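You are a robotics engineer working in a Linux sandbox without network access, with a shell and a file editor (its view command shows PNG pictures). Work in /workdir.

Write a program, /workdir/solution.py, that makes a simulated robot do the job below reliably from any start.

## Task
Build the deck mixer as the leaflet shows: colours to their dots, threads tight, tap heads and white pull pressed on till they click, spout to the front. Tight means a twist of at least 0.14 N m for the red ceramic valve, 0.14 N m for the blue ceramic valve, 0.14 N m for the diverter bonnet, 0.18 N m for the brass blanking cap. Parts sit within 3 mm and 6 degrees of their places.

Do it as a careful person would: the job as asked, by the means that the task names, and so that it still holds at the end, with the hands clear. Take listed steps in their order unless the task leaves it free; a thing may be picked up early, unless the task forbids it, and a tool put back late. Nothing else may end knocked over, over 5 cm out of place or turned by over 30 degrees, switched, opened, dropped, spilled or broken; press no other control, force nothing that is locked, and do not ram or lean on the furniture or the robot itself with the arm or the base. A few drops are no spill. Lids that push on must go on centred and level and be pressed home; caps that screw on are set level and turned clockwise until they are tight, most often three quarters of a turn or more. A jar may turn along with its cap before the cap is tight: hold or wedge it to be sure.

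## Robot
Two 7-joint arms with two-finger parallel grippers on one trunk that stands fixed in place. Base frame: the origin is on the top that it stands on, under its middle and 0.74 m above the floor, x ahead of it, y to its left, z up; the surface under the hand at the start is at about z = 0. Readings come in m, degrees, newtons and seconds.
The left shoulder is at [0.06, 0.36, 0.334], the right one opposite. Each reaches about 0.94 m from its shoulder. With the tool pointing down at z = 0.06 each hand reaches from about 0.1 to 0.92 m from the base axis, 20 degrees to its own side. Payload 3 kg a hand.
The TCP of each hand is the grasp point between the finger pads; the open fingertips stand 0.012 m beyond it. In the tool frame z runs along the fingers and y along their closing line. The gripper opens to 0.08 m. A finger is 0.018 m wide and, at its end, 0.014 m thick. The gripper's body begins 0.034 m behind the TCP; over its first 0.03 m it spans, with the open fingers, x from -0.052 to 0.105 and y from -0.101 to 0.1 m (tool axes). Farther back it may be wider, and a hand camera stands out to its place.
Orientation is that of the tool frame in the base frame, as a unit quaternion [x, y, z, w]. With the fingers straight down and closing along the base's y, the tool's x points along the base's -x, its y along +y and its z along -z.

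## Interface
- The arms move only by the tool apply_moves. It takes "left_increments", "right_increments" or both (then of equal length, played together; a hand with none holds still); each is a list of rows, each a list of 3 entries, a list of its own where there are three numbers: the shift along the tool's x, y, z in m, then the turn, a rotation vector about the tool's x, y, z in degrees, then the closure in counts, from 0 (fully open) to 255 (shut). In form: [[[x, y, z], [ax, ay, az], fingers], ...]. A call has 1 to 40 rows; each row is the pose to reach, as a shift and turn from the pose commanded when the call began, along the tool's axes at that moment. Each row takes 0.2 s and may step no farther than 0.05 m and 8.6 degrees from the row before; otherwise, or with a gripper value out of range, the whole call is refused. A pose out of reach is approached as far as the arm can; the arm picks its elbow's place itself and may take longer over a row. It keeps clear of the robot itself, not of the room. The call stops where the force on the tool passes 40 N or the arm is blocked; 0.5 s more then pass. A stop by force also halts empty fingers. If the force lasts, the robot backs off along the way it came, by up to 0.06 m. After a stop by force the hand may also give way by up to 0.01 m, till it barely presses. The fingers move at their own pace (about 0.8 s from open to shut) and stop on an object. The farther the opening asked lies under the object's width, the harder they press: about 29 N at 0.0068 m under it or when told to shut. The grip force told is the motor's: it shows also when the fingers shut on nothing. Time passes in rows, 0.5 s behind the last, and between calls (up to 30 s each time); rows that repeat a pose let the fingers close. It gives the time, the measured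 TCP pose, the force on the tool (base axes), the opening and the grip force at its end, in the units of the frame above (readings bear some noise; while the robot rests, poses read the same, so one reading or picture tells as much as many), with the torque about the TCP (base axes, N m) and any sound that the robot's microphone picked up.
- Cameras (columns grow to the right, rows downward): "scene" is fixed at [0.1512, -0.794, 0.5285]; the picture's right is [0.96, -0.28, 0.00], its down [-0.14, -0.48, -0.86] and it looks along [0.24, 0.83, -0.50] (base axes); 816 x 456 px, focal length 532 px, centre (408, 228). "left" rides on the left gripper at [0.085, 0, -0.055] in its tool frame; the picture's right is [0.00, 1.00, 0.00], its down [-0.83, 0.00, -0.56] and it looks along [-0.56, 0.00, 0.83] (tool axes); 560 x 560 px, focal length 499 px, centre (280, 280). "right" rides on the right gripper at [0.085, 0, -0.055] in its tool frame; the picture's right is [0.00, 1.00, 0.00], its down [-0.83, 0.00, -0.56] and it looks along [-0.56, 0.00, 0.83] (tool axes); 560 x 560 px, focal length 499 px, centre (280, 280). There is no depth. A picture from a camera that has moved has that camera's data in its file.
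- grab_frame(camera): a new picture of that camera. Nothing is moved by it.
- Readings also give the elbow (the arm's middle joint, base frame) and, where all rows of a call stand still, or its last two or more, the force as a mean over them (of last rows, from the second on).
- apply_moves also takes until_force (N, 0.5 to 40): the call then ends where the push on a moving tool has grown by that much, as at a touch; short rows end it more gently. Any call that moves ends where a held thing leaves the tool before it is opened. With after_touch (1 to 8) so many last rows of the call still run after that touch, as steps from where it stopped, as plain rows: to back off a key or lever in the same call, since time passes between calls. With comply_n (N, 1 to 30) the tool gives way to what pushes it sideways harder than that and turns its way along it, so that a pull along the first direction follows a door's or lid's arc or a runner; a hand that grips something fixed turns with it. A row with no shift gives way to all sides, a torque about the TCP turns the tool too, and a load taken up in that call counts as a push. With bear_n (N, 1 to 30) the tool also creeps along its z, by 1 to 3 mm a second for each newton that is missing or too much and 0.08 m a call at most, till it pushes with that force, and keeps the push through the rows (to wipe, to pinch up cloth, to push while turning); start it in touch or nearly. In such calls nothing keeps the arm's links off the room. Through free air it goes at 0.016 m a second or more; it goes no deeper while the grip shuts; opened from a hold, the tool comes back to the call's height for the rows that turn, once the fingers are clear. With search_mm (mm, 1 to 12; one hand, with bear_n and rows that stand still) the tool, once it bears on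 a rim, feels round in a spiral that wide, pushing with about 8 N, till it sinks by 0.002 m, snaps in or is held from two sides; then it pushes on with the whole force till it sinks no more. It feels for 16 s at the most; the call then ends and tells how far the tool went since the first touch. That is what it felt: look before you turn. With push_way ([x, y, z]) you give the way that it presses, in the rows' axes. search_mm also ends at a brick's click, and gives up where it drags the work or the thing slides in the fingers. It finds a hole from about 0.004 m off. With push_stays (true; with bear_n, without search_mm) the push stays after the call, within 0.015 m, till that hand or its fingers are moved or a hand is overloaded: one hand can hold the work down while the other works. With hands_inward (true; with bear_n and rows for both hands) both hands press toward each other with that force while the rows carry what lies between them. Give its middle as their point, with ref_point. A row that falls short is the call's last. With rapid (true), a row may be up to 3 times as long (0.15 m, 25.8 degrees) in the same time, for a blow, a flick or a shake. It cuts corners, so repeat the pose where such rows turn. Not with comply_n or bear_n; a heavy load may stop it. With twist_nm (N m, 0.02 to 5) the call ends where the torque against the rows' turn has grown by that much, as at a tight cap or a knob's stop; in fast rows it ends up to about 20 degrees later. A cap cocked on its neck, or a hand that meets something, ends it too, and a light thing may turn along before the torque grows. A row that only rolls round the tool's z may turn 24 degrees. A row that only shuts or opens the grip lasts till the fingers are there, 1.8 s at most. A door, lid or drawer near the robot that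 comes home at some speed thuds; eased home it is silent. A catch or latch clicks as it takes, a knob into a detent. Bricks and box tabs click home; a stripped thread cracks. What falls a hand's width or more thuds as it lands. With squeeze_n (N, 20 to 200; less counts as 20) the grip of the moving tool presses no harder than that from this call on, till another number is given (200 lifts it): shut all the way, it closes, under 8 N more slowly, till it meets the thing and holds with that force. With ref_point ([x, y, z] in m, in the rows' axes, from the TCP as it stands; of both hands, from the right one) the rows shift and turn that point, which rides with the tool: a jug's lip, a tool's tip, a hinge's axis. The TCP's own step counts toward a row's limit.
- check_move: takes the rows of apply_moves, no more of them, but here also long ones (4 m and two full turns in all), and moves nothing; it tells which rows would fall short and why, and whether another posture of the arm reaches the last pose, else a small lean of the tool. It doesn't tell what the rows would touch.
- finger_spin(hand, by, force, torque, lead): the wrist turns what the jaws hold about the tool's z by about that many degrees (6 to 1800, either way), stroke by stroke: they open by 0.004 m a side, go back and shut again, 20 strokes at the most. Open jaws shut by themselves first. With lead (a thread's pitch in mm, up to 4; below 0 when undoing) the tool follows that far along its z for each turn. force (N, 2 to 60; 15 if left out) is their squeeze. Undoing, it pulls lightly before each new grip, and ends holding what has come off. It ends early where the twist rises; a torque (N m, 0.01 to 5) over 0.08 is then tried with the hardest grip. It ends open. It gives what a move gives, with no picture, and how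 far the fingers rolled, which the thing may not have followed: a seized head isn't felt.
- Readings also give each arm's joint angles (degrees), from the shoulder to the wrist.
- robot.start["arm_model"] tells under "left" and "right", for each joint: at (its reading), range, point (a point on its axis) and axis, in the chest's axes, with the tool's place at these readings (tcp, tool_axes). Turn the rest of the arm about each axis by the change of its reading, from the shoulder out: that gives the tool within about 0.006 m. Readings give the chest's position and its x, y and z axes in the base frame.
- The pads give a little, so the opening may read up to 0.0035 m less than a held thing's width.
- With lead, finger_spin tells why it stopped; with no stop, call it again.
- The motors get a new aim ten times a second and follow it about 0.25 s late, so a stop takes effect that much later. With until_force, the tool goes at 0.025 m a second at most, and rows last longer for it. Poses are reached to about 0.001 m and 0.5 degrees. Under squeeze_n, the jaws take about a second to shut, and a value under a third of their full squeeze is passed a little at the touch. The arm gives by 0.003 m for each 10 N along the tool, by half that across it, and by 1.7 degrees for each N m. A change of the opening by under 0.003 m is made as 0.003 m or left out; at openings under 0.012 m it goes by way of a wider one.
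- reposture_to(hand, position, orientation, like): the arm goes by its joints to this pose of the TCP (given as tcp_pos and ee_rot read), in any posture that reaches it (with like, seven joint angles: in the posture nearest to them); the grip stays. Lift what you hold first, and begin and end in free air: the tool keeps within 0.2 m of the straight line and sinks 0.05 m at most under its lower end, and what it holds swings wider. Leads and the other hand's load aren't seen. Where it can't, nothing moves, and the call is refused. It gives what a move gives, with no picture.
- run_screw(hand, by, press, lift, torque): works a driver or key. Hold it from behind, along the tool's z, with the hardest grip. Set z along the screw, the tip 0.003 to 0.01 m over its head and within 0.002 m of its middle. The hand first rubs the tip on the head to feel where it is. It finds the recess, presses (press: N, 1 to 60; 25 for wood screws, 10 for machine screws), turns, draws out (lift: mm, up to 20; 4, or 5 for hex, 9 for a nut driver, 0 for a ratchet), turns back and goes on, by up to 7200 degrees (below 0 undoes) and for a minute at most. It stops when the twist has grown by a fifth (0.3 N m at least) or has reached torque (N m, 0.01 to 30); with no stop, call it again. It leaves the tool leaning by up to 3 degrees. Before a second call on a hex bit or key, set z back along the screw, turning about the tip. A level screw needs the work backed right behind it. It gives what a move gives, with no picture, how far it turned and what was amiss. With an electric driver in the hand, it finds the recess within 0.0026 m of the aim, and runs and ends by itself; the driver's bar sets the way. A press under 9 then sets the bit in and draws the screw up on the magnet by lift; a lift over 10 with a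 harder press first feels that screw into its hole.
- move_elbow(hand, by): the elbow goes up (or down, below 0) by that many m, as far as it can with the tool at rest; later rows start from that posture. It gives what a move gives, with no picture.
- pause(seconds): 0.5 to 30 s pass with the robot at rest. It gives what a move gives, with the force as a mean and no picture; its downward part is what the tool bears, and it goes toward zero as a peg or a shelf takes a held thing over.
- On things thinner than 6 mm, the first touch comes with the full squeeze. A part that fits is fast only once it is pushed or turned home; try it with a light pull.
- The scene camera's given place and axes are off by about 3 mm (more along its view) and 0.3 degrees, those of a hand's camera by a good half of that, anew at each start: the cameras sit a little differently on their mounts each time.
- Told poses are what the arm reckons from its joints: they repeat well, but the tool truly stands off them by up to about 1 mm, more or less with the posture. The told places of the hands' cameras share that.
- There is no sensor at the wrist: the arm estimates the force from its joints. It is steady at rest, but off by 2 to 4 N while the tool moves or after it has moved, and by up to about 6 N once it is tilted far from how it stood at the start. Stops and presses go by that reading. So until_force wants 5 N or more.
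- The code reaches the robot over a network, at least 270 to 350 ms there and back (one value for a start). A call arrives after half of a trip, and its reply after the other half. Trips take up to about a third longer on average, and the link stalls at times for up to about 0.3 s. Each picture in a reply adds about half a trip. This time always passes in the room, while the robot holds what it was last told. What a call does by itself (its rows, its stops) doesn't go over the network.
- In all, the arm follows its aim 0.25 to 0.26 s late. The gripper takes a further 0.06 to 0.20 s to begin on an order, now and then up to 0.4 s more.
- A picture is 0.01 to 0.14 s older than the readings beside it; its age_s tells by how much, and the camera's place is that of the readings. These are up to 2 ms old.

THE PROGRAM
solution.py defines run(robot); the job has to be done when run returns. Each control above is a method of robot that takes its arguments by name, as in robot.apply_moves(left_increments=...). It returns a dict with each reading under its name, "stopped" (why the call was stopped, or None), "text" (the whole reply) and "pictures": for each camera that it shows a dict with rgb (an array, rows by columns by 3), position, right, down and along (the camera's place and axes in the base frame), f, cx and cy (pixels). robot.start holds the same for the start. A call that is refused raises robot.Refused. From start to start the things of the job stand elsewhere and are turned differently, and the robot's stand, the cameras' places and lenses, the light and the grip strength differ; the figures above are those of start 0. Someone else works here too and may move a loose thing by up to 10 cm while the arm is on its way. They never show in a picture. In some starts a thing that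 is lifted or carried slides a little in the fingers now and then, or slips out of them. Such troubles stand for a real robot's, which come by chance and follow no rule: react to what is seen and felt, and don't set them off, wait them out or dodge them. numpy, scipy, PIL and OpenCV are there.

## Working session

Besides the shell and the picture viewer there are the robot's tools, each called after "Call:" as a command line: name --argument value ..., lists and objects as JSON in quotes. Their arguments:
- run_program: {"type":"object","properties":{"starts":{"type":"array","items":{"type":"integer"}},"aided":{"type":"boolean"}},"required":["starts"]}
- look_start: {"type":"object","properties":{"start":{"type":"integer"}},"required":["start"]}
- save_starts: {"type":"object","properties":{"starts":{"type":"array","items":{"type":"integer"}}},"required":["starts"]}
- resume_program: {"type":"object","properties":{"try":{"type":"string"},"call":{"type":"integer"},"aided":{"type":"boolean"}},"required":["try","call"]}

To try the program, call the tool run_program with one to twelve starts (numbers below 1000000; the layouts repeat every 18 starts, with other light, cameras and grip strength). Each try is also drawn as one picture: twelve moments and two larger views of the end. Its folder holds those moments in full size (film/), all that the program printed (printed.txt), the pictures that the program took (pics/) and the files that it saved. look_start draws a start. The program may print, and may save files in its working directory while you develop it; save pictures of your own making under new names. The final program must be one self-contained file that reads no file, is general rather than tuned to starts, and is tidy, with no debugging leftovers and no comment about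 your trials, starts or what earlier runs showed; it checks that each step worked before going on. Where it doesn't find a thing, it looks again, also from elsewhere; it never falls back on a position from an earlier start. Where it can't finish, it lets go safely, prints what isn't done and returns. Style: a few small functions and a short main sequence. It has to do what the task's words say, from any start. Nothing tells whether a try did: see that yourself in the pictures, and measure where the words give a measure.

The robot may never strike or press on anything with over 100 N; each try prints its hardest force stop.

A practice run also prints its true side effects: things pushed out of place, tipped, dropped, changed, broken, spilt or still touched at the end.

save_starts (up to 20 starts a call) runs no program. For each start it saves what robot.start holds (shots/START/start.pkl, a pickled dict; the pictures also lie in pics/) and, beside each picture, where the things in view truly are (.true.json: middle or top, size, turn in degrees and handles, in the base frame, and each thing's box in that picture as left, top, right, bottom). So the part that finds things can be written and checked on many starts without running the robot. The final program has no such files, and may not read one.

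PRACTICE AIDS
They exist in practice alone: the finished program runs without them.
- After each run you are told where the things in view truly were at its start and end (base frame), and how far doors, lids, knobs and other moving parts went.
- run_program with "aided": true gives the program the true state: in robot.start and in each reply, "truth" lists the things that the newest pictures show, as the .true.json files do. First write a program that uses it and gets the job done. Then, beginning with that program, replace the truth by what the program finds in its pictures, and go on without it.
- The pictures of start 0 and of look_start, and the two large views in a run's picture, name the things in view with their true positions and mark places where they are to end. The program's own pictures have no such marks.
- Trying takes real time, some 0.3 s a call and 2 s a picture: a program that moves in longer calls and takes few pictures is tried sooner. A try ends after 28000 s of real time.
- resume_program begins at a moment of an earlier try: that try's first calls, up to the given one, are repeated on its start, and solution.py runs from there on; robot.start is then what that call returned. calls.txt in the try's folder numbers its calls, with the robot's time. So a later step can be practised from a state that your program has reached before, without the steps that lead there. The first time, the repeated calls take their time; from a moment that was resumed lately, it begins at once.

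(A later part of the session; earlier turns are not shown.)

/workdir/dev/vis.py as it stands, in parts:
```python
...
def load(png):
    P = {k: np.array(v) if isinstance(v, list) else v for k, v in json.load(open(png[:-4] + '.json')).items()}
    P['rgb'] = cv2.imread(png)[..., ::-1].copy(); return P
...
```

View /workdir/start0/pics/000_scene.png

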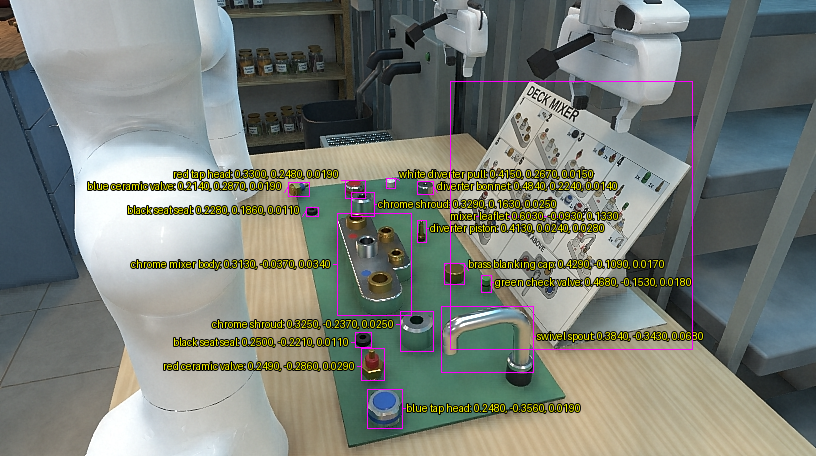

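```bash
cd /workdir && ls runs && ls runs/014_start8 runs/014_start8/pics | head -60 && cat dev/vis.py dev/mont.py dev/lst.py && python3 -c "
import pickle
T=pickle.load(open('dev/t0.pkl','rb'))
for t in T: print(t)
"
```

```text
002_start12
003_start0
004_start0
005_start12
006_start8
007_start8
008_start12
008_start3
009_start10
010_start10
011_start10
012_start8
013_start8
014_start8
015_start8
016_start8
017_start0
018_start14
019_start14
runs/014_start8:
calls.txt
film
film.png
log.pkl
pics
printed.txt
solution.py

runs/014_start8/pics:
000_left.json
000_left.png
000_right.json
000_right.png
000_scene.json
000_scene.png
013_right.json
013_right.png
019_right.json
019_right.png
023_right.json
023_right.png
025_right.json
025_right.png
030_right.json
030_right.png
034_right.json
034_right.png
040_right.json
040_right.png
044_right.json
044_right.png
046_right.json
046_right.png
050_right.json
050_right.png
057_right.json
057_right.png
063_right.json
063_right.png
070_right.json
070_right.png
077_right.json
077_right.png
083_right.json
083_right.png
089_right.json
089_right.png
096_right.json
096_right.png
import numpy as np, cv2, pickle, json
def proj(P, X):
    d = np.asarray(X, float) - P['position']
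    z = d @ P['along']
    return np.stack([P['cx'] + P['f'] * (d @ P['right']) / z, P['cy'] + P['f'] * (d @ P['down']) / z], -1)
def load(png):
    P = {k: np.array(v) if isinstance(v, list) else v for k, v in json.load(open(png[:-4] + '.json')).items()}
    P['rgb'] = cv2.imread(png)[..., ::-1].copy(); return P
def rect(P, O, U, V, ur, vr, res=0.0005, grid=0.01):
    """picture rectified on the plane O + u U + v V (v upward)"""
    u = np.arange(ur[0], ur[1], res); v = np.arange(vr[1], vr[0], -res)
    X = O + u[None, :, None] * np.array(U) + v[:, None, None] * np.array(V)
    m = proj(P, X).astype(np.float32) - 0.5
    im = cv2.remap(P['rgb'], m[..., 0], m[..., 1], cv2.INTER_CUBIC)
    ov = im.copy()
    if grid:
        for g in np.arange(np.ceil(ur[0] / grid), ur[1] / grid):
            x = int(round((g * grid - ur[0]) / res)); cv2.line(ov, (x, 0), (x, len(v)), (255, 0, 255) if g % 5 == 0 else (255, 255, 0), 1)
        for g in np.arange(np.ceil(vr[0] / grid), vr[1] / grid):
            y = int(round((vr[1] - g * grid) / res)); cv2.line(ov, (0, y), (len(u), y), (255, 0, 255) if g % 5 == 0 else (255, 255, 0), 1)
        im = cv2.addWeighted(im, 0.7, ov, 0.3, 0)
        for g in np.arange(np.ceil(ur[0] / grid / 5), ur[1] / grid / 5):
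            cv2.putText(im, '%g' % (g * 5 * grid * 1000), (int((g * 5 * grid - ur[0]) / res), 12), 0, 0.4, (255, 255, 0))
        for g in np.arange(np.ceil(vr[0] / grid / 5), vr[1] / grid / 5):
            cv2.putText(im, '%g' % (g * 5 * grid * 1000), (0, int((vr[1] - g * 5 * grid) / res)), 0, 0.4, (255, 255, 0))
    return im
def save(ims, out, cols=3):
    h = max(i.shape[0] for i in ims); w = max(i.shape[1] for i in ims)
    W = np.zeros((h * ((len(ims) + cols - 1) // cols), w * cols, 3), np.uint8)
    for k, i in enumerate(ims): W[(k // cols) * h:(k // cols) * h + i.shape[0], (k % cols) * w:(k % cols) * w + i.shape[1]] = i
    cv2.imwrite(out, W[..., ::-1])
import sys
from PIL import Image, ImageDraw
def mont(files, out, cols=3, rot=0, scale=1.0, crop=None):
    ims=[Image.open(f).convert('RGB') for f in files]
    if crop: ims=[i.crop(crop) for i in ims]
    ims=[i.rotate(rot) for i in ims]
    ims=[i.resize((int(i.width*scale),int(i.height*scale)),Image.LANCZOS) for i in ims]
    for i,f in zip(ims,files): ImageDraw.Draw(i).text((3,3),f.split('/')[-1],fill=(255,255,0))
    w=max(i.width for i in ims);h=max(i.height for i in ims)
    W=Image.new('RGB',(w*cols,h*((len(ims)+cols-1)//cols)))
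    for k,i in enumerate(ims): W.paste(i,((k%cols)*w,(k//cols)*h))
    W.save(out)
if __name__=='__main__':
    mont(sys.argv[5:],sys.argv[1],int(sys.argv[2]),int(sys.argv[3]),float(sys.argv[4]))
import json,sys
for i in range(18):
    d={}
    for c in ['scene','left','right']:
        for t in json.load(open(f'shots/{i}/pics/000_{c}.true.json'))['things']:
            k=(t['name'],tuple(t.get('centre',t.get('top',[0,0,0]))))
            if k not in d: d[k]=t
    print('---',i,len(d))
    o=[]
    for k,t in sorted(d.items()):
        if 'yaw' not in t: o.append(str(t)); continue
        o.append(f"{t['name'].replace('ceramic ','').replace('diverter ','').replace('chrome ','').replace('black seat ','').replace('brass blanking ','').replace('green ','').replace('mixer ','').replace('swivel ','')} {int(t['centre'][0]*1000)},{int(t['centre'][1]*1000)},{int(t['centre'][2]*1000)} y{int(t['yaw'])}"+(f" T{t['tilt']}" if t['tilt'] else ''))
    print('; '.join(o))
{'name': 'chrome mixer body', 'centre': [0.313, -0.037, 0.034], 'size': [0.27, 0.099, 0.055], 'yaw': -91.0, 'tilt': 0, 'foot_top_z': [0.006, 0.061], 'box': [337, 213, 411, 315]}
{'name': 'black seat seal', 'centre': [0.228, 0.186, 0.011], 'size': [0.022, 0.022, 0.01], 'yaw': 30.0, 'tilt': 0, 'foot_top_z': [0.006, 0.016], 'box': [306, 207, 318, 216]}
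{'name': 'chrome shroud', 'centre': [0.329, 0.163, 0.025], 'size': [0.046, 0.046, 0.037], 'yaw': -91.0, 'tilt': 0, 'foot_top_z': [0.006, 0.043], 'box': [351, 192, 374, 216]}
{'name': 'black seat seal', 'centre': [0.25, -0.221, 0.011], 'size': [0.022, 0.022, 0.01], 'yaw': -91.0, 'tilt': 0, 'foot_top_z': [0.006, 0.016], 'box': [355, 332, 371, 347]}
{'name': 'chrome shroud', 'centre': [0.325, -0.237, 0.025], 'size': [0.046, 0.046, 0.037], 'yaw': -91.0, 'tilt': 0, 'foot_top_z': [0.006, 0.043], 'box': [400, 311, 433, 351]}
{'name': 'diverter piston', 'centre': [0.413, 0.024, 0.028], 'size': [0.016, 0.016, 0.043], 'yaw': 55.0, 'tilt': 0, 'foot_top_z': [0.006, 0.049], 'box': [417, 220, 426, 242]}
{'name': 'green check valve', 'centre': [0.468, -0.153, 0.018], 'size': [0.015, 0.015, 0.024], 'yaw': 166.0, 'tilt': 0, 'foot_top_z': [0.006, 0.03], 'box': [481, 275, 491, 292]}
{'name': 'swivel spout', 'centre': [0.384, -0.343, 0.068], 'size': [0.032, 0.124, 0.129], 'yaw': -91.0, 'tilt': 3, 'foot_top_z': [0.0, 0.137], 'box': [441, 306, 533, 372]}
{'name': 'red ceramic valve', 'centre': [0.249, -0.286, 0.029], 'size': [0.031, 0.027, 0.045], 'yaw': -91.0, 'tilt': 0, 'foot_top_z': [0.006, 0.051], 'box': [361, 348, 384, 380]}
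{'name': 'red tap head', 'centre': [0.33, 0.248, 0.019], 'size': [0.042, 0.042, 0.026], 'yaw': -91.0, 'tilt': 0, 'foot_top_z': [0.006, 0.032], 'box': [345, 180, 365, 198]}
{'name': 'blue ceramic valve', 'centre': [0.214, 0.287, 0.019], 'size': [0.031, 0.027, 0.045], 'yaw': 116.0, 'tilt': 90, 'foot_top_z': [0.006, 0.033], 'box': [288, 182, 309, 196]}
{'name': 'blue tap head', 'centre': [0.248, -0.356, 0.019], 'size': [0.042, 0.042, 0.026], 'yaw': -91.0, 'tilt': 0, 'foot_top_z': [0.006, 0.032], 'box': [367, 389, 402, 428]}
{'name': 'diverter bonnet', 'centre': [0.484, 0.224, 0.014], 'size': [0.036, 0.036, 0.016], 'yaw': 77.0, 'tilt': 0, 'foot_top_z': [0.006, 0.022], 'box': [417, 181, 433, 194]}
{'name': 'white diverter pull', 'centre': [0.415, 0.267, 0.015], 'size': [0.022, 0.022, 0.018], 'yaw': -91.0, 'tilt': 0, 'foot_top_z': [0.006, 0.024], 'box': [386, 178, 395, 188]}
{'name': 'brass blanking cap', 'centre': [0.429, -0.109, 0.017], 'size': [0.034, 0.034, 0.021], 'yaw': 95.0, 'tilt': 0, 'foot_top_z': [0.006, 0.027], 'box': [444, 263, 464, 284]}
{'name': 'mixer leaflet', 'centre': [0.603, -0.093, 0.133], 'size': [0.42, 0.193, 0.265], 'yaw': -90.0, 'tilt': 0, 'foot_top_z': [0.0, 0.265], 'box': [450, 81, 692, 349]}
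{'name': 'chrome mixer body', 'centre': [0.313, -0.037, 0.034], 'size': [0.27, 0.099, 0.055], 'yaw': -91.0, 'tilt': 0, 'foot_top_z': [0.006, 0.061]}
{'name': 'black seat seal', 'centre': [0.228, 0.186, 0.011], 'size': [0.022, 0.022, 0.01], 'yaw': 30.0, 'tilt': 0, 'foot_top_z': [0.006, 0.016]}
{'name': 'chrome shroud', 'centre': [0.329, 0.163, 0.025], 'size': [0.046, 0.046, 0.037], 'yaw': -91.0, 'tilt': 0, 'foot_top_z': [0.006, 0.043]}
{'name': 'black seat seal', 'centre': [0.25, -0.221, 0.011], 'size': [0.022, 0.022, 0.01], 'yaw': -91.0, 'tilt': 0, 'foot_top_z': [0.006, 0.016]}
{'name': 'chrome shroud', 'centre': [0.325, -0.237, 0.025], 'size': [0.046, 0.046, 0.037], 'yaw': -91.0, 'tilt': 0, 'foot_top_z': [0.006, 0.043]}
{'name': 'diverter piston', 'centre': [0.413, 0.024, 0.028], 'size': [0.016, 0.016, 0.043], 'yaw': 55.0, 'tilt': 0, 'foot_top_z': [0.006, 0.049]}
{'name': 'green check valve', 'centre': [0.468, -0.153, 0.018], 'size': [0.015, 0.015, 0.024], 'yaw': 166.0, 'tilt': 0, 'foot_top_z': [0.006, 0.03]}
{'name': 'swivel spout', 'centre': [0.384, -0.343, 0.068], 'size': [0.032, 0.124, 0.129], 'yaw': -91.0, 'tilt': 3, 'foot_top_z': [0.0, 0.137]}
{'name': 'red ceramic valve', 'centre': [0.249, -0.286, 0.029], 'size': [0.031, 0.027, 0.045], 'yaw': -91.0, 'tilt': 0, 'foot_top_z': [0.006, 0.051]}
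{'name': 'red tap head', 'centre': [0.33, 0.248, 0.019], 'size': [0.042, 0.042, 0.026], 'yaw': -91.0, 'tilt': 0, 'foot_top_z': [0.006, 0.032]}
{'name': 'blue ceramic valve', 'centre': [0.214, 0.287, 0.019], 'size': [0.031, 0.027, 0.045], 'yaw': 116.0, 'tilt': 90, 'foot_top_z': [0.006, 0.033]}
{'name': 'blue tap head', 'centre': [0.248, -0.356, 0.019], 'size': [0.042, 0.042, 0.026], 'yaw': -91.0, 'tilt': 0, 'foot_top_z': [0.006, 0.032]}
{'name': 'diverter bonnet', 'centre': [0.484, 0.224, 0.014], 'size': [0.036, 0.036, 0.016], 'yaw': 77.0, 'tilt': 0, 'foot_top_z': [0.006, 0.022], 'box': [228, 0, 286, 20]}
{'name': 'white diverter pull', 'centre': [0.415, 0.267, 0.015], 'size': [0.022, 0.022, 0.018], 'yaw': -91.0, 'tilt': 0, 'foot_top_z': [0.006, 0.024]}
{'name': 'brass blanking cap', 'centre': [0.429, -0.109, 0.017], 'size': [0.034, 0.034, 0.021], 'yaw': 95.0, 'tilt': 0, 'foot_top_z': [0.006, 0.027]}
{'name': 'mixer leaflet', 'centre': [0.603, -0.093, 0.133], 'size': [0.42, 0.193, 0.265], 'yaw': -90.0, 'tilt': 0, 'foot_top_z': [0.0, 0.265], 'box': [0, 22, 134, 325]}
{'name': 'chrome mixer body', 'centre': [0.313, -0.037, 0.034], 'size': [0.27, 0.099, 0.055], 'yaw': -91.0, 'tilt': 0, 'foot_top_z': [0.006, 0.061]}
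{'name': 'black seat seal', 'centre': [0.228, 0.186, 0.011], 'size': [0.022, 0.022, 0.01], 'yaw': 30.0, 'tilt': 0, 'foot_top_z': [0.006, 0.016]}
{'name': 'chrome shroud', 'centre': [0.329, 0.163, 0.025], 'size': [0.046, 0.046, 0.037], 'yaw': -91.0, 'tilt': 0, 'foot_top_z': [0.006, 0.043]}
{'name': 'black seat seal', 'centre': [0.25, -0.221, 0.011], 'size': [0.022, 0.022, 0.01], 'yaw': -91.0, 'tilt': 0, 'foot_top_z': [0.006, 0.016]}
{'name': 'chrome shroud', 'centre': [0.325, -0.237, 0.025], 'size': [0.046, 0.046, 0.037], 'yaw': -91.0, 'tilt': 0, 'foot_top_z': [0.006, 0.043]}
{'name': 'diverter piston', 'centre': [0.413, 0.024, 0.028], 'size': [0.016, 0.016, 0.043], 'yaw': 55.0, 'tilt': 0, 'foot_top_z': [0.006, 0.049]}
{'name': 'green check valve', 'centre': [0.468, -0.153, 0.018], 'size': [0.015, 0.015, 0.024], 'yaw': 166.0, 'tilt': 0, 'foot_top_z': [0.006, 0.03]}
{'name': 'swivel spout', 'centre': [0.384, -0.343, 0.068], 'size': [0.032, 0.124, 0.129], 'yaw': -91.0, 'tilt': 3, 'foot_top_z': [0.0, 0.137]}
{'name': 'red ceramic valve', 'centre': [0.249, -0.286, 0.029], 'size': [0.031, 0.027, 0.045], 'yaw': -91.0, 'tilt': 0, 'foot_top_z': [0.006, 0.051]}
{'name': 'red tap head', 'centre': [0.33, 0.248, 0.019], 'size': [0.042, 0.042, 0.026], 'yaw': -91.0, 'tilt': 0, 'foot_top_z': [0.006, 0.032]}
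{'name': 'blue ceramic valve', 'centre': [0.214, 0.287, 0.019], 'size': [0.031, 0.027, 0.045], 'yaw': 116.0, 'tilt': 90, 'foot_top_z': [0.006, 0.033]}
{'name': 'blue tap head', 'centre': [0.248, -0.356, 0.019], 'size': [0.042, 0.042, 0.026], 'yaw': -91.0, 'tilt': 0, 'foot_top_z': [0.006, 0.032]}
{'name': 'diverter bonnet', 'centre': [0.484, 0.224, 0.014], 'size': [0.036, 0.036, 0.016], 'yaw': 77.0, 'tilt': 0, 'foot_top_z': [0.006, 0.022]}
{'name': 'white diverter pull', 'centre': [0.415, 0.267, 0.015], 'size': [0.022, 0.022, 0.018], 'yaw': -91.0, 'tilt': 0, 'foot_top_z': [0.006, 0.024]}
{'name': 'brass blanking cap', 'centre': [0.429, -0.109, 0.017], 'size': [0.034, 0.034, 0.021], 'yaw': 95.0, 'tilt': 0, 'foot_top_z': [0.006, 0.027]}
{'name': 'mixer leaflet', 'centre': [0.603, -0.093, 0.133], 'size': [0.42, 0.193, 0.265], 'yaw': -90.0, 'tilt': 0, 'foot_top_z': [0.0, 0.265], 'box': [6, 0, 560, 495]}
```

```bash
cd /workdir && ls runs/008_start3/pics/*.png | wc -l && python3 dev/mont.py /tmp/a.png 3 0 0.9 $(ls runs/008_start3/pics/*.png | grep -v 000_ | head -6) && python3 dev/mont.py /tmp/b.png 4 0 0.7 $(ls runs/014_start8/pics/*.png | grep -v 000_ | head -12)
```

```text
15
```

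View /tmp/a.png

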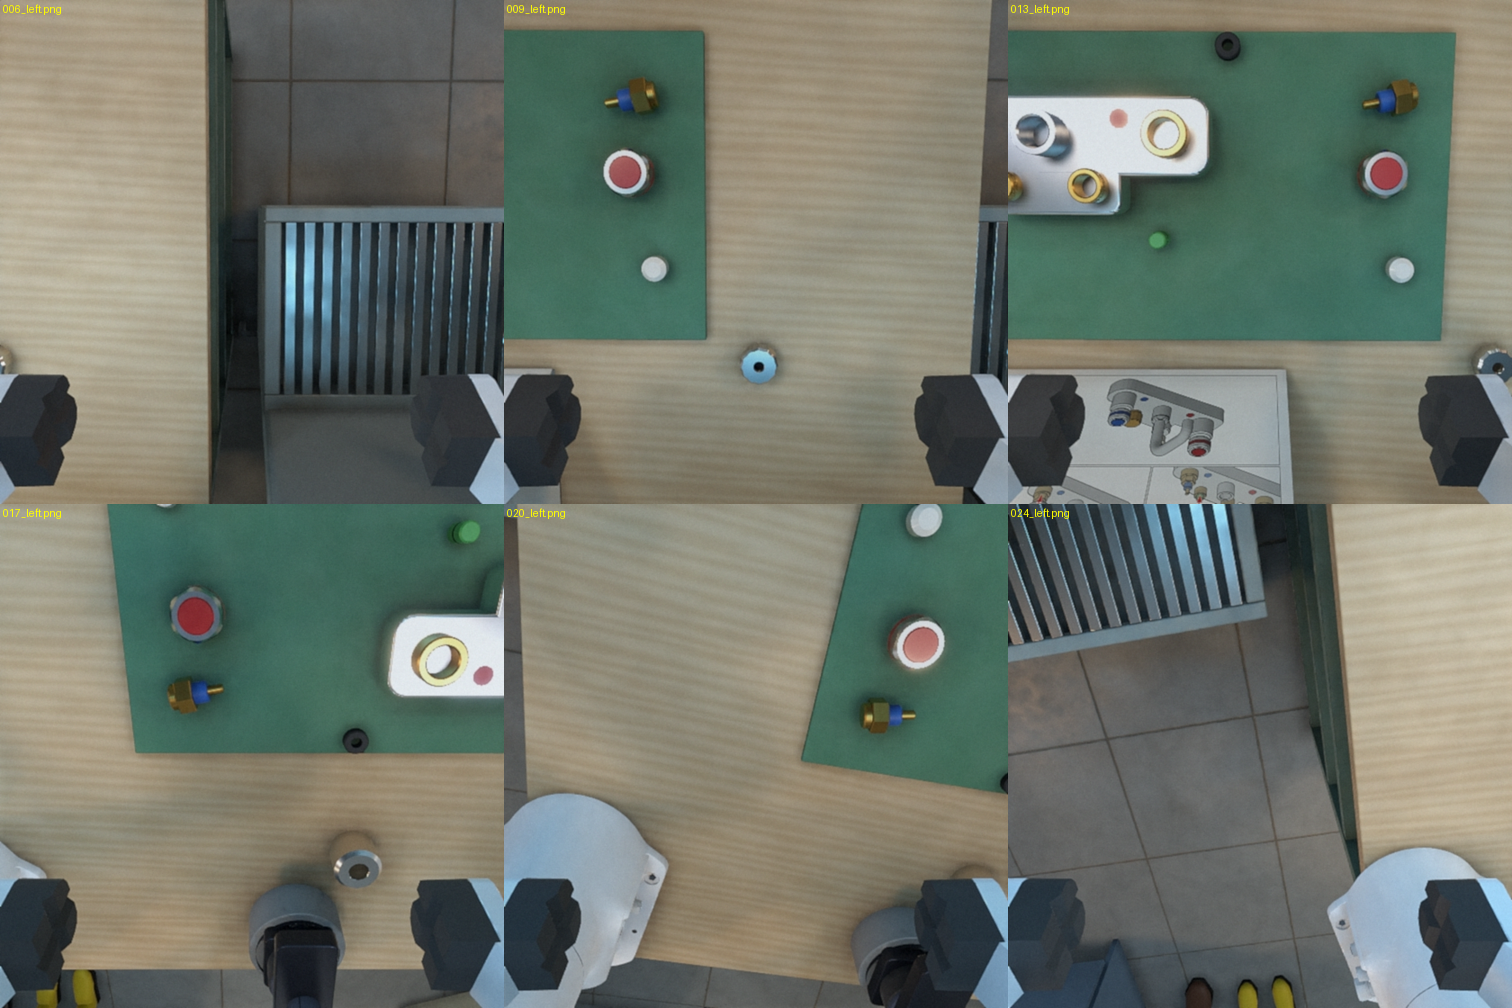

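View /tmp/b.png

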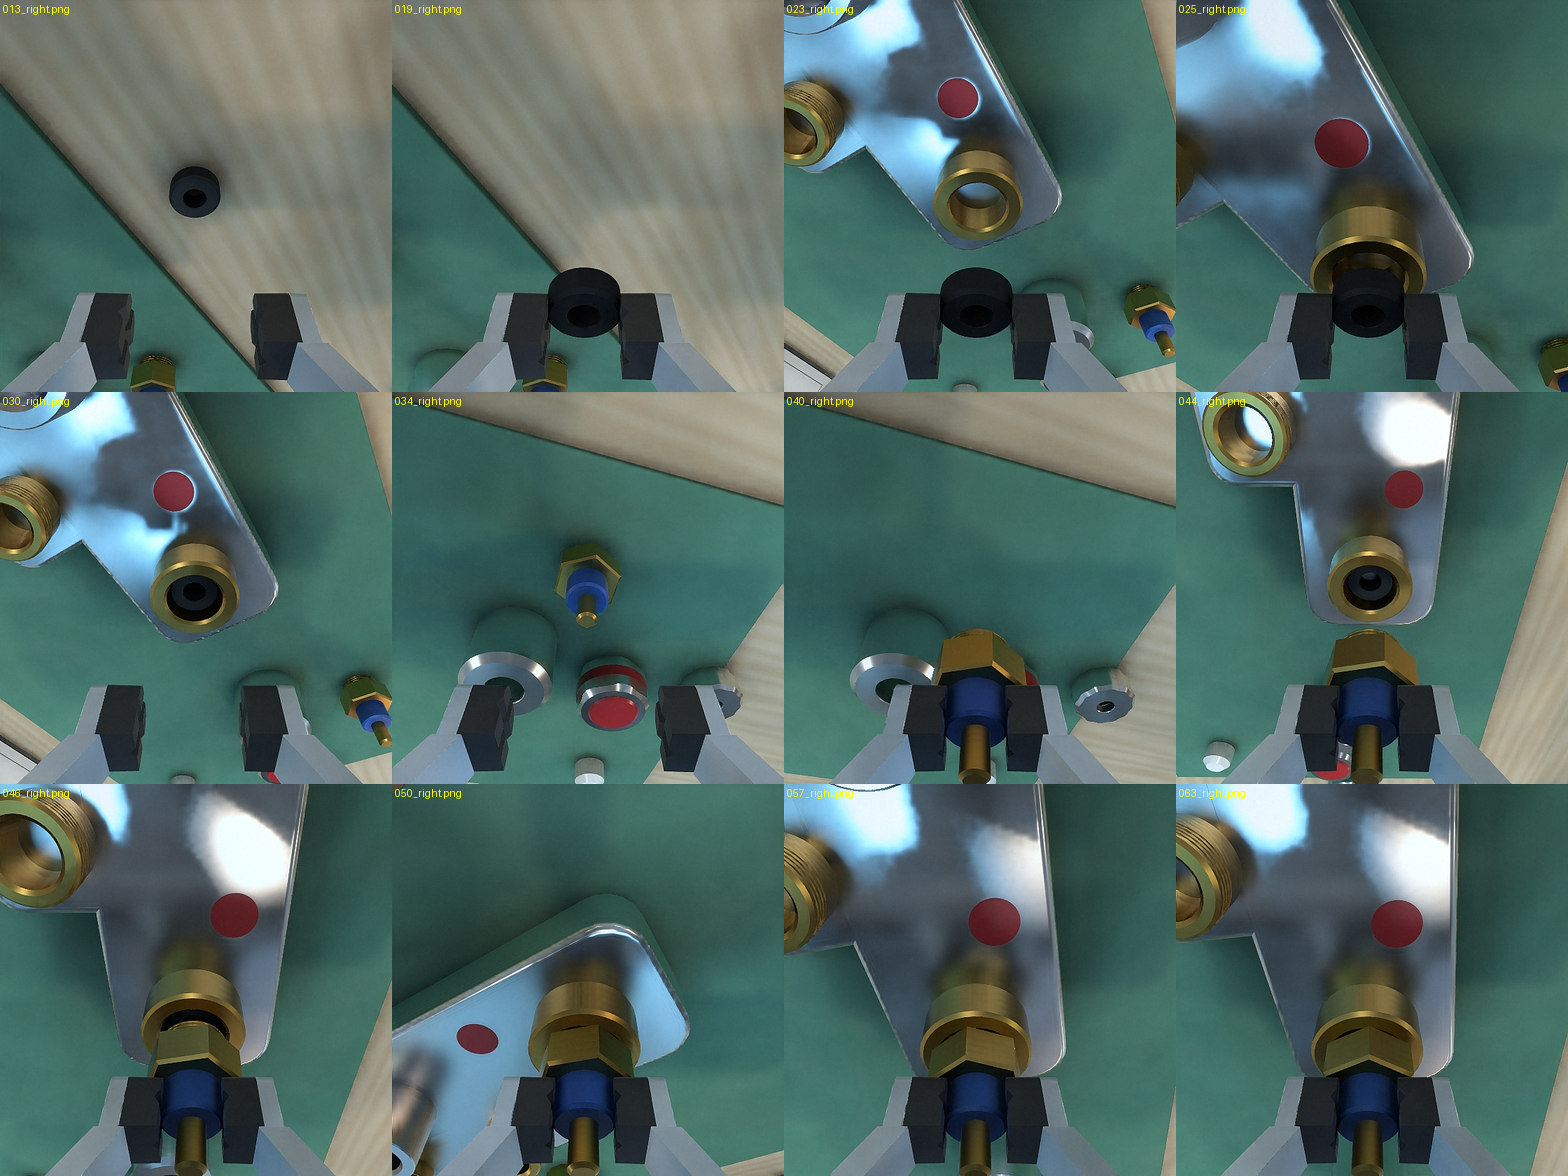

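```bash
cd /workdir && head -c 5000 runs/016_start8/printed.txt; echo; head -20 runs/016_start8/calls.txt; python3 - <<'E'
import pickle
s=pickle.load(open('shots/0/start.pkl','rb'))
print(s.keys()); print(s['text'] if 'text' in s else ''); print(s['arm_model']['left']['range'])
E
```

```text
{'name': 'blue ceramic valve', 'centre': [0.299, 0.005, 0.069], 'size': [0.031, 0.027, 0.045], 'yaw': 75.0, 'tilt': 0, 'foot_top_z': [0.046, 0.091], 'box': [307, 190, 322, 212]}
   spin [0.2992 0.0042 0.0835] F [-1.9 -0.1  0.7] Tz -0.15 w 0.028 g 0.1 None | fingers rolled: 450.0 | strokes: 4
[ 78.  12. -19. 149.  13.  20.  47.] 173.2
      truth [0.3, 0.004, 0.069] [0.046, 0.091] -10.0 0 body [0.317, -0.095, 0.034] -90.0
   spin [0.2997 0.0043 0.0836] F [-0.4 -0.3  0. ] Tz 0.02 w 0.028 g 0.0 None | fingers rolled: 450.0 | strokes: 4
[114.  20. -51. 147.  40.  26. 118.] 204.5
      truth [0.3, 0.004, 0.069] [0.046, 0.091] -100.0 0 body [0.317, -0.095, 0.034] -90.0
   spin [0.2998 0.0035 0.0835] F [-1.4 -0.7  0. ] Tz -0.18 w 0.028 g 0.1 None | fingers rolled: 450.0 | strokes: 4
[ 67.  12. -10. 149.   7.  20.  51.] 243.1
      truth [0.301, 0.004, 0.069] [0.046, 0.091] 171.0 0 body [0.317, -0.095, 0.034] -90.0
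clock: 243.1
left_tcp_pos: [0.1931, 0.6459, 0.3887]
left_ee_rot: [-0.538, 0.843, 0.001, -0.001]
left_wrist_force: [1.2, -1.8, 2.2]
left_mean force: [1.05, -1.65, 2.3]
left_ft_torque: [0.35, 0.18, 0.11]
left_width: 0.0801
left_gripper_force: 0.0
left_joint angles: [-63.3, -45.0, -1.3, 150.0, -1.2, 75.0, 1.2]
left_elbow: [-0.0161, 0.2139, 0.616]
right_tcp_pos: [0.2998, 0.0035, 0.0835]
right_ee_rot: [0.001, 1.0, 0.0, -0.006]
right_wrist_force: [-1.4, -0.7, 0.0]
right_mean force: [-1.64, -0.38, 0.35]
right_ft_torque: [0.15, -0.2, -0.18]
right_width: 0.028
right_gripper_force: 0.1
right_joint angles: [67.2, 11.9, -9.5, 149.0, 7.4, 19.8, 51.0]
right_elbow: [0.1291, -0.232, 0.6259]
chest position: [-0.0002, 0.0001, 0.3341]
chest axes: [[1.0, 0.0, 0.0], [0.0, 1.0, 0.0], [0.0, 0.0, 1.0]]
fingers rolled: 450.0
strokes: 4
   pull [0.3    0.0038 0.0931] F [-0.1 -2.5 -1.3] Tz -0.16 w 0.0171 g 26.0 None
      truth [0.301, 0.004, 0.078] [0.055, 0.101] 171.0 2 body [0.317, -0.095, 0.034] -90.0

1 1.3 s apply_moves
2 3.2 s apply_moves
3 4.6 s apply_moves
4 5.7 s apply_moves
5 8.6 s reposture_to
6 10.8 s reposture_to
7 12.9 s reposture_to
8 14.8 s reposture_to
9 16.3 s apply_moves
10 16.6 s grab_frame
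11 18.0 s apply_moves
12 20.1 s apply_moves
13 22.1 s apply_moves
14 24.0 s apply_moves
15 24.3 s grab_frame
16 26.5 s reposture_to
17 27.9 s apply_moves
18 28.2 s grab_frame
19 30.6 s apply_moves
20 31.0 s grab_frame
dict_keys(['stopped', 'text', 'clock', 'left_tcp_pos', 'left_ee_rot', 'left_wrist_force', 'left_ft_torque', 'left_width', 'left_gripper_force', 'left_joint angles', 'left_elbow', 'right_tcp_pos', 'right_ee_rot', 'right_wrist_force', 'right_ft_torque', 'right_width', 'right_gripper_force', 'right_joint angles', 'right_elbow', 'chest position', 'chest axes', 'pictures', 'arm_model'])
clock: 0.0
left_tcp_pos: [0.5546, 0.2386, 0.2751]
left_ee_rot: [0.0, 1.0, 0.0, 0.0]
left_wrist_force: [0.2, 0.0, -0.1]
left_ft_torque: [-0.01, 0.02, 0.01]
left_width: 0.08
left_gripper_force: 0.0
left_joint angles: [8.9, -2.6, 4.9, 130.6, 0.3, 52.0, 13.6]
left_elbow: [0.1261, 0.3429, 0.653]
right_tcp_pos: [0.5841, -0.2026, 0.3116]
right_ee_rot: [0.0, 1.0, 0.0, 0.0]
right_wrist_force: [0.0, -0.1, 0.1]
right_ft_torque: [0.01, 0.01, 0.0]
right_width: 0.08
right_gripper_force: 0.0
right_joint angles: [11.9, 1.1, 4.8, 120.3, -0.1, 58.7, 16.8]
right_elbow: [0.1449, -0.335, 0.6479]
chest position: [-0.0, 0.0001, 0.3338]
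chest axes: [[1.0, 0.0, 0.0], [0.0, 1.0, 0.0], [0.0, 0.0, 1.0]]
[[-164.0, 164.0], [-99.0, 99.0], [-164.0, 164.0], [6.0, 174.0], [-164.0, 164.0], [-33.0, 179.0], [-209.0, 119.0]]
```

```bash
cd /workdir && python3 dev/lst.py
```

```text
--- 0 16
seal 228,186,11 y30; seal 250,-221,11 y-91; blue valve 214,287,19 y116 T90; blue tap head 248,-356,19 y-91; cap 429,-109,17 y95; body 313,-37,34 y-91; shroud 325,-237,25 y-91; shroud 329,163,25 y-91; bonnet 484,224,14 y77; piston 413,24,28 y55; check valve 468,-153,18 y166; leaflet 603,-93,133 y-90; red valve 249,-286,29 y-91; red tap head 330,248,19 y-91; spout 384,-343,68 y-91 T3; white pull 415,267,15 y-91
--- 1 15
seal 263,-267,11 y-90; blue valve 104,183,13 y-152 T90; blue tap head 264,-402,19 y-90; cap 458,-122,17 y-154; body 323,-82,34 y-90; shroud 82,92,19 y80; shroud 429,-483,19 y-18; bonnet 467,215,14 y-88; piston 454,98,28 y134; check valve 472,-29,18 y95; parts board 352,-82,15 y-90; leaflet 610,-95,133 y-90; red valve 264,-332,29 y-90; spout 400,-386,68 y-90 T3; white pull 417,176,15 y40
--- 2 14
seal 275,72,11 y17; blue valve 179,167,12 y-106 T113; cap 465,-269,17 y173; body 314,-93,34 y-89; shroud 347,103,25 y-62; shroud 413,-522,19 y-168; bonnet 319,266,12 y9 T14; piston 401,-37,28 y119; check valve 458,-149,18 y4; parts board 343,-93,15 y-89; leaflet 618,-100,133 y-90; red tap head 323,192,19 y-89; spout 394,-397,68 y-89 T3; white pull 408,213,15 y-89
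--- 3 16
seal 190,-576,5 y2; seal 220,-46,11 y-122; blue valve 267,93,19 y11 T90; blue tap head 255,-515,19 y-90; cap 415,-415,17 y-90; body 317,-195,34 y-90; shroud 95,-56,19 y87; shroud 502,-509,22 y-84 T9; bonnet 507,205,8 y17; piston 465,-281,28 y-125; check valve 388,-107,18 y90; leaflet 610,-202,133 y-90; red valve 319,-579,13 y14 T90; red tap head 330,90,19 y-90; spout 391,-500,68 y-90 T3; white pull 415,110,15 y-90
--- 4 15
seal 179,165,11 y-172; seal 205,-230,11 y-90; blue valve 183,301,19 y126 T90; blue tap head 205,-365,19 y-90; cap 365,39,17 y42; body 266,-45,34 y-90; shroud 264,159,25 y33; shroud 389,-282,25 y15; bonnet 447,226,12 y116 T12; parts board 295,-45,15 y-90; leaflet 559,-50,133 y-89; red valve 328,-463,13 y151 T90; red tap head 280,240,19 y-90; spout 341,-350,68 y-90 T3; white pull 385,240,15 y-176
--- 5 15
seal 255,-180,11 y-90; seal 279,209,11 y57; blue tap head 255,-315,19 y-90; cap 453,-5,17 y-75; body 316,5,34 y-90; shroud 440,-425,19 y71; bonnet 384,436,8 y-112; piston 430,124,28 y-109; check valve 407,-106,18 y81; parts board 345,5,15 y-90; leaflet 605,0,133 y-91; red valve 252,-389,13 y-111 T90; red tap head 330,290,19 y-90; spout 391,-300,68 y-90 T3; white pull 415,310,15 y-90
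--- 6 16
seal 123,235,5 y73; seal 205,-130,11 y-90; blue tap head 205,-265,19 y-90; {'name': 'boot dryer key', 'centre': [0.586, 0.79, 0.19], 'handles': [[0.582, 0.79, 0.19]], 'moves': 'slides', 'axis': [1.0, 0.0, 0.0], 'now': -0.0, 'shut_open': [0.0, 0.004], 'box': [183, 80, 192, 88]}; cap 409,-123,17 y-26; body 266,55,34 y-90; shroud 201,267,25 y179; shroud 280,-145,25 y-90; bonnet 461,326,8 y75; piston 325,223,28 y-15; check valve 382,91,18 y-147; leaflet 557,9,133 y-89; red valve 205,-195,29 y-90; red tap head 280,340,19 y-90; spout 341,-250,68 y-90 T3; white pull 365,360,15 y-90
--- 7 16
seal 255,-230,11 y-90; seal 255,165,11 y176; blue valve 265,227,19 y172 T90; blue tap head 255,-365,19 y-90; cap 403,59,17 y-39; body 316,-45,34 y-90; shroud 185,196,22 y-180 T9; shroud 330,-245,25 y-90; bonnet 468,227,14 y-81; piston 399,-171,28 y-7; check valve 482,42,18 y-158; leaflet 617,-67,133 y-90; red valve 298,-421,13 y-97 T90; red tap head 330,240,19 y-90; spout 391,-350,68 y-90 T3; white pull 415,260,15 y-90
--- 8 16
seal 165,52,5 y67; seal 255,-280,11 y-90; blue valve 255,155,29 y-90; blue tap head 255,-415,19 y-90; cap 441,-92,17 y-87; body 317,-95,34 y-90; shroud 314,129,25 y-6; shroud 362,-518,19 y51; bonnet 322,251,14 y-32; piston 390,-118,28 y16; check valve 478,-314,18 y76; leaflet 622,-72,133 y-90; red valve 255,-345,29 y-90; red tap head 330,190,19 y-90; spout 391,-400,68 y-90 T3; white pull 429,203,15 y141
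--- 9 14
seal 208,-594,5 y119; blue tap head 255,-515,19 y-90; cap 424,-243,17 y82; body 317,-195,34 y-90; shroud 399,-615,19 y93; bonnet 500,53,11 y55 T11; piston 441,-169,28 y-158; check valve 426,-288,18 y92; parts board 345,-195,15 y-90; leaflet 606,-224,133 y-92; red valve 310,-570,12 y-5 T111; red tap head 330,90,19 y-90; spout 391,-500,68 y-90 T3; white pull 400,120,15 y-124
--- 10 16
seal 227,-489,5 y85; blue valve 255,155,29 y-90; blue tap head 255,-415,19 y-90; cap 447,-286,17 y-54; body 316,-95,34 y-90; shroud 174,128,19 y-45; shroud 414,-508,19 y18; bonnet 407,316,8 y164; piston 397,-11,28 y161; check valve 412,-201,18 y79; parts board 345,-95,15 y-90; leaflet 616,-65,133 y-89; red valve 255,-345,29 y-90; red tap head 330,190,19 y-90; spout 391,-400,68 y-90 T3; white pull 415,210,15 y-90
--- 11 16
seal 255,-330,11 y-90; seal 327,48,11 y19; blue valve 251,171,19 y132 T90; blue tap head 255,-465,19 y-90; cap 430,-221,17 y-4; body 316,-145,34 y-90; shroud 330,-345,25 y-90; bonnet 481,122,14 y-100; piston 382,15,28 y20; check valve 422,-28,18 y-118; parts board 345,-145,15 y-90; leaflet 617,-100,133 y-90; red valve 320,-524,13 y180 T90; red tap head 330,140,19 y-90; spout 391,-450,68 y-90 T3; white pull 415,160,15 y-90
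--- 12 16
seal 164,127,11 y-123; seal 205,-230,11 y-90; blue valve 195,297,19 y-124 T90; blue tap head 205,-365,19 y-90; cap 401,-64,17 y-158; body 266,-45,34 y-90; shroud 227,140,25 y36; shroud 280,-245,25 y-90; bonnet 283,372,8 y-142; piston 431,-173,28 y-25; check valve 310,114,18 y18; leaflet 560,-45,133 y-90; red valve 205,-295,29 y-90; red tap head 280,240,19 y-90; spout 341,-350,68 y-90 T3; white pull 365,260,15 y-90
--- 13 15
seal 174,-580,5 y-136; seal 337,22,11 y108; blue tap head 255,-515,19 y-90; cap 436,-366,17 y-96; body 317,-195,34 y-90; shroud 383,-603,19 y-77; bonnet 476,163,12 y167 T13; piston 476,12,28 y-170; check valve 475,-89,18 y-153; parts board 345,-195,15 y-90; leaflet 612,-111,133 y-89; red valve 281,-590,13 y-86 T90; red tap head 330,90,19 y-90; spout 391,-500,68 y-90 T3; white pull 419,72,15 y-34
--- 14 16
seal 247,-293,5 y159; seal 260,270,11 y96; blue valve 257,420,19 y165 T90; blue tap head 255,-215,19 y-90; cap 412,28,17 y151; body 316,105,34 y-90; shroud 190,274,22 y64 T10; shroud 509,-232,19 y88; bonnet 434,513,8 y-150; piston 466,118,28 y155; check valve 441,-26,18 y-52; leaflet 614,87,133 y-92; red valve 255,-145,29 y-90; red tap head 330,390,19 y-90; spout 391,-200,68 y-90 T3; white pull 415,410,15 y-90
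--- 15 16
seal 240,96,11 y-44; seal 243,-289,11 y-90; blue valve 227,252,19 y164 T90; blue tap head 244,-424,19 y-90; cap 463,-203,17 y119; body 304,-104,34 y-90; shroud 320,78,25 y73; shroud 400,-509,19 y-64; bonnet 477,223,12 y-141 T16; piston 460,113,28 y-149; check valve 400,-156,18 y97; leaflet 611,-120,133 y-90; red valve 243,-354,29 y-90; red tap head 315,181,19 y-90; spout 380,-408,68 y-90 T3; white pull 400,202,15 y-90
--- 16 14
seal 187,-579,5 y-58; blue tap head 255,-515,19 y-90; cap 463,-162,17 y17; body 316,-195,34 y-90; shroud 352,-611,19 y-38; bonnet 440,233,8 y145; piston 472,-7,28 y109; check valve 404,-200,18 y-95; parts board 345,-195,15 y-90; leaflet 613,-198,133 y-93; red valve 255,-445,29 y-90; red tap head 330,90,19 y-90; spout 391,-500,68 y-90 T3; white pull 415,120,15 y-27
--- 17 16
seal 188,89,9 y62 T32; seal 249,-292,11 y-89; blue valve 197,191,19 y-107 T90; blue tap head 252,-427,19 y-89; cap 444,-59,17 y163; body 307,-106,34 y-89; shroud 317,94,25 y-89; shroud 494,-398,22 y94 T11; bonnet 327,344,8 y21; piston 501,11,15 y-101 T68; check valve 493,-300,7 y105 T90; leaflet 612,-41,133 y-87; red valve 251,-357,29 y-89; red tap head 315,179,19 y-89; spout 388,-409,68 y-89 T3; white pull 399,201,15 y-89
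```

```bash
cd /workdir && cat dev/aid.py dev/o5.py && grep -h "pull\b" -r runs/*/printed.txt | head -3; sed -n 1,60p runs/014_start8/printed.txt | cut -c1-200
```

```text
import pickle, time
class Room:
    def __init__(s): s.set({})
    def set(s, d):
        s.things = d
        s.points = np.concatenate([lattice(np.arange(-0.13, 0.075, 0.02), [-0.04, 0, 0.04], np.arange(0, 0.101, 0.02))] + list(d.values()))
        s.tree = cKDTree(s.points)
def truth_points(t):
    c = np.array(t['centre']); sx, sy, sz = t['size']
    if 'leaflet' in t['name']:
        g = lattice(np.linspace(0, 1, 25), np.linspace(-0.21, 0.21, 29))
        return c * [1, 1, 0] + np.c_[-0.0965 + 0.134 * g[:, 0], g[:, 1], 0.265 * g[:, 0]] @ turn(UP, t['yaw'] + 90).T
    g = lattice(*[np.linspace(-s / 2, s / 2, int(s / 0.008) + 2) for s in (sx, sy, sz)])
    if t['tilt'] > 45: g = g * [1.3, 1.3, 0.7]
    return c + g @ turn(UP, t['yaw']).T
def setup(robot):
    readings = dict(robot.start); room = Room()
    L, R = (Arm(robot, h, readings, room) for h in ('left', 'right'))
    L.other, R.other = R, L
    return L, R, room
def grab(arm, log, tag):
    rep = arm.call('grab_frame', camera=arm.hand)
    P = rep['pictures'][arm.hand]
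    log.append(dict(tag=tag, P=P, hand=arm.hand, p=arm.p, R=arm.R, opening=arm.opening, q={a.hand: a.q for a in (arm, arm.other)}, truth=rep.get('truth')))
    return rep

def retract(L, R):
    for a in (L, R):
        a.move(a.p * [1, 1, 0] + UP * 0.36)
        a.move(np.r_[min(a.p[0], 0.46), a.p[1:]])
for f in ('src/a_geom.py','src/b_parts.py','src/c_arm.py','src/f_plan.py','dev/truth.py'): exec(open(f).read())
np.set_printoptions(precision=3, suppress=True, linewidth=200)
import sys
SELF_MARGIN=0
cases=[(4,'blue tap'),(8,'blue tap'),(6,'blue tap'),(15,'blue tap'),(12,'red cer'),(15,'red cer'),(16,'red cer'),(6,'seal'),(14,'shroud'),(4,'blue cer'),(12,'blue cer'),(7,'red cer'),(5,'red cer'),(0,'blue cer')]
parks={'old':PARKED}
for q1 in (-40,0,40): parks['up%d'%q1]=np.array([q1,-30,0,60,0,60,0.])
rng=np.random.default_rng(0)
for k,n in cases[int(sys.argv[1])::2]:
    class Rb: pass
    rb=Rb(); rb.start=pickle.load(open(f'shots/{k}/start.pkl','rb'))
    b=bench_from(pickle.load(open(f'dev/t{k}.pkl','rb'))); L,R=make_arms(rb,b)
    if k==4 and n=='blue tap':
        for q in ([49,43,29,97,-26,47,-76],[49,44,27,98,-26,45,-46]): print('ref',L.link_clearance(np.array([q],float),PARKED))
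    part=min([p for p in b.loose if n in p.kind.name],key=lambda p:np.hypot(p.foot[0]-.06,abs(p.foot[1])-.36))
    order=[SEAL,RED_VALVE,BLUE_VALVE,PISTON,CHECK,BONNET,CAP,SHROUD,RED_HEAD,BLUE_HEAD,PULL,SPOUT]
    b.loose=[p for p in b.loose if order.index(p.kind)>=order.index(part.kind)]
    b.update(without=part); res=[]
    for cost,p,Rt in grasp_poses(b,part):
        pitch=angle(Rt[:,2],-UP)
        if part.tilt<50 and round(pitch) in (24,): continue
        if hand_clearance(p,Rt,hand_boxes(opening_for(part)),b.points)[0]<0.003: continue
        for a in (L,R):
            seeds=EASY_POSTURE+rng.uniform(-1,1,(30,7))*[90,60,110,35,170,50,130]
            q,ok=a.chain.solve(p,Rt,seeds); q=q[ok]
            if not len(q): continue
            q2,ok=a.chain.solve(p-Rt[:,2]*.05,Rt,q); q,q2=q[ok],q2[ok]
            if not len(q): continue
            for pn,pk in parks.items():
                g=np.minimum(a.link_clearance(q,pk),a.link_clearance(q2,pk)); i=g.argmax()
                res.append((g[i],a.hand,pn,round(heading(-Rt[:,0])),round(pitch),q[i].round(0),cost))
    print(k,n,part.foot,'tilt %.0f'%part.tilt)
    for h in ('left','right'):
        for pn in parks:
            for direct in (1,0):
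                r=[x for x in res if x[1]==h and x[2]==pn and (x[6]==0)==direct]
                if r:
                    x=max(r,key=lambda x:x[0])
                    if x[0]>0 and (pn in ('old','up0') or (h=='left')==(part.foot[1]<0)): print('    %.3f'%x[0],*x[1:6])
white diverter pull [0.415, 0.267, 0.015] [0.3898 0.2679 0.0887]
white diverter pull width 0.0206 22.0 [0.4288, 0.2032, 0.0271]
   pull [0.3    0.0038 0.0931] F [-0.1 -2.5 -1.3] Tz -0.16 w 0.0171 g 26.0 None
PICK black seat seal right cost 25 gap 0.016 [ 64.  12.  10. 151.  -7.  17.  21.] [0.165  0.052  0.0175]
   grip [0.1656 0.0519 0.0177] F [-0.7 -0.8  1.8] Tz -0.06 w 0.021 g 27.9 None
   lift [0.1647 0.0515 0.0781] F [ 0.5  0.2 -0.8] Tz -0.05 w 0.021 g 27.4 None
  above cost 16 gap 0.009 [ 57.   6.  -0. 150.   0.  24.  -3.] [0.2995 0.005  0.064 ]
   pre [0.2992 0.0055 0.0734] F [-2.3 -1.1  0.6] Tz -0.07 w 0.021 g 27.1 
   down [0.2997 0.0052 0.0643] F [-0.8 -0.9  2.1] Tz -0.15 w 0.021 g 27.3 None
   -> [0.3, 0.005, 0.041] [0.036, 0.046] 67.0 0
PICK blue ceramic valve right cost 14 gap 0.017 [ 69.  23.   1. 127.  -0.  30.  55.] [0.255 0.155 0.038]
   grip [0.2548 0.1546 0.038 ] F [-0.8 -0.9  1.1] Tz 0.01 w 0.0171 g 25.7 None
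   lift [0.2549 0.1546 0.0975] F [-0.3 -1.5 -0.6] Tz -0.12 w 0.0171 g 26.0 None
  above cost 12 gap 0.017 [ 58.   5.  -1. 150.   0.  25. -33.] [0.2995 0.005  0.072 ]
   pre [0.2993 0.0047 0.0874] F [-0.8 -0.3  0.2] Tz -0.05 w 0.0171 g 26.0 
   down [0.2997 0.0054 0.0784] F [-1.6 -0.5  1.9] Tz 0.0 w 0.0171 g 26.0 stopped in row 13 (right hand): the force on the tool changed by as much as was asked; the commanded pose now lies on the row's
   turn 120 [0.2999 0.0056 0.0783] F [-1.5 -0.1  4. ] Tz -0.15 w 0.0171 g 26.2 None
      truth [0.3, 0.005, 0.069] -137.0 0 body [0.317, -0.095, 0.034] -90.0
   regrip [0.2996 0.0051 0.0783] F [-1.3 -1.5  7.6] Tz -0.13 w 0.0171 g 26.2 
   turn 12 [0.2991 0.0046 0.078 ] F [-1.  -0.5  1.6] Tz -0.02 w 0.0171 g 25.9 stopped in row 3 (right hand): the torque grew by the amount asked; the commanded pose is now the measured one
      truth [0.3, 0.006, 0.069] -120.0 0 body [0.317, -0.095, 0.034] -90.0
   regrip [0.2993 0.0046 0.0781] F [-1.4  0.1  0.6] Tz -0.17 w 0.0171 g 26.1 
   tight 0.10 7.1 [0.2989 0.0045 0.0781] F [ 0.2 -0.3  1.5] Tz -0.09 w 0.0171 g 26.0 stopped in row 7 (right hand): the torque grew by the amount asked; the commanded pose is now the measured one
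      truth [0.3, 0.006, 0.069] -128.0 0 body [0.317, -0.095, 0.034] -90.0
   open [0.2989 0.0045 0.078 ] F [ 0.1 -0.1  1.5] Tz -0.09 w 0.0231 g 0.0 
   regrip [0.2989 0.0045 0.0781] F [-0.6  1.   0.7] Tz -0.07 w 0.0171 g 26.3 
   tight 0.15 40.0 [0.2991 0.0043 0.0781] F [-0.8  0.3  1. ] Tz -0.17 w 0.0171 g 25.9 None
      truth [0.3, 0.005, 0.069] -168.0 0 body [0.317, -0.095, 0.034] -90.0
   open [0.2991 0.0043 0.078 ] F [-0.7  0.4  0.8] Tz -0.13 w 0.0231 g 0.1 
   regrip [0.2989 0.0043 0.0781] F [ 0.2 -0.5  1. ] Tz -0.16 w 0.0171 g 26.1 
   tight 0.20 39.9 [0.2991 0.0044 0.0781] F [-2.2 -0.1  0.4] Tz -0.05 w 0.0171 g 26.0 None
      truth [0.3, 0.005, 0.069] 153.0 0 body [0.317, -0.095, 0.034] -90.0
   open [0.2991 0.0044 0.0781] F [-2.  -0.1  0.4] Tz -0.05 w 0.0231 g 0.0 
   regrip [0.2988 0.0043 0.0781] F [-1.2 -0.7  0. ] Tz -0.12 w 0.0171 g 27.5 
   tight 0.25 39.8 [0.2991 0.0047 0.0781] F [-0.3 -0.8  1.2] Tz -0.23 w 0.0171 g 27.3 None
      truth [0.3, 0.005, 0.069] 114.0 0 body [0.317, -0.095, 0.034] -90.0
   open [0.2991 0.0046 0.0781] F [-0.5 -0.8  1.1] Tz -0.22 w 0.0231 g 0.0 
   regrip [0.2988 0.0048 0.0781] F [-0.9  0.   0.7] Tz -0.26 w 0.0171 g 26.0 
   tight 0.30 40.0 [0.299  0.0045 0.0781] F [-0.3  0.4  0.7] Tz -0.09 w 0.0171 g 25.9 None
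      truth [0.3, 0.005, 0.069] 74.0 0 body [0.317, -0.095, 0.034] -90.0
   open [0.299  0.0045 0.0781] F [-0.6  0.5  0.5] Tz -0.13 w 0.0231 g 0.1 
   regrip [0.2989 0.0044 0.0781] F [-0.2  0.1  1.7] Tz -0.16 w 0.0171 g 25.9 
   -> [0.299, 0.005, 0.069] [0.046, 0.091] 75.0 0
```

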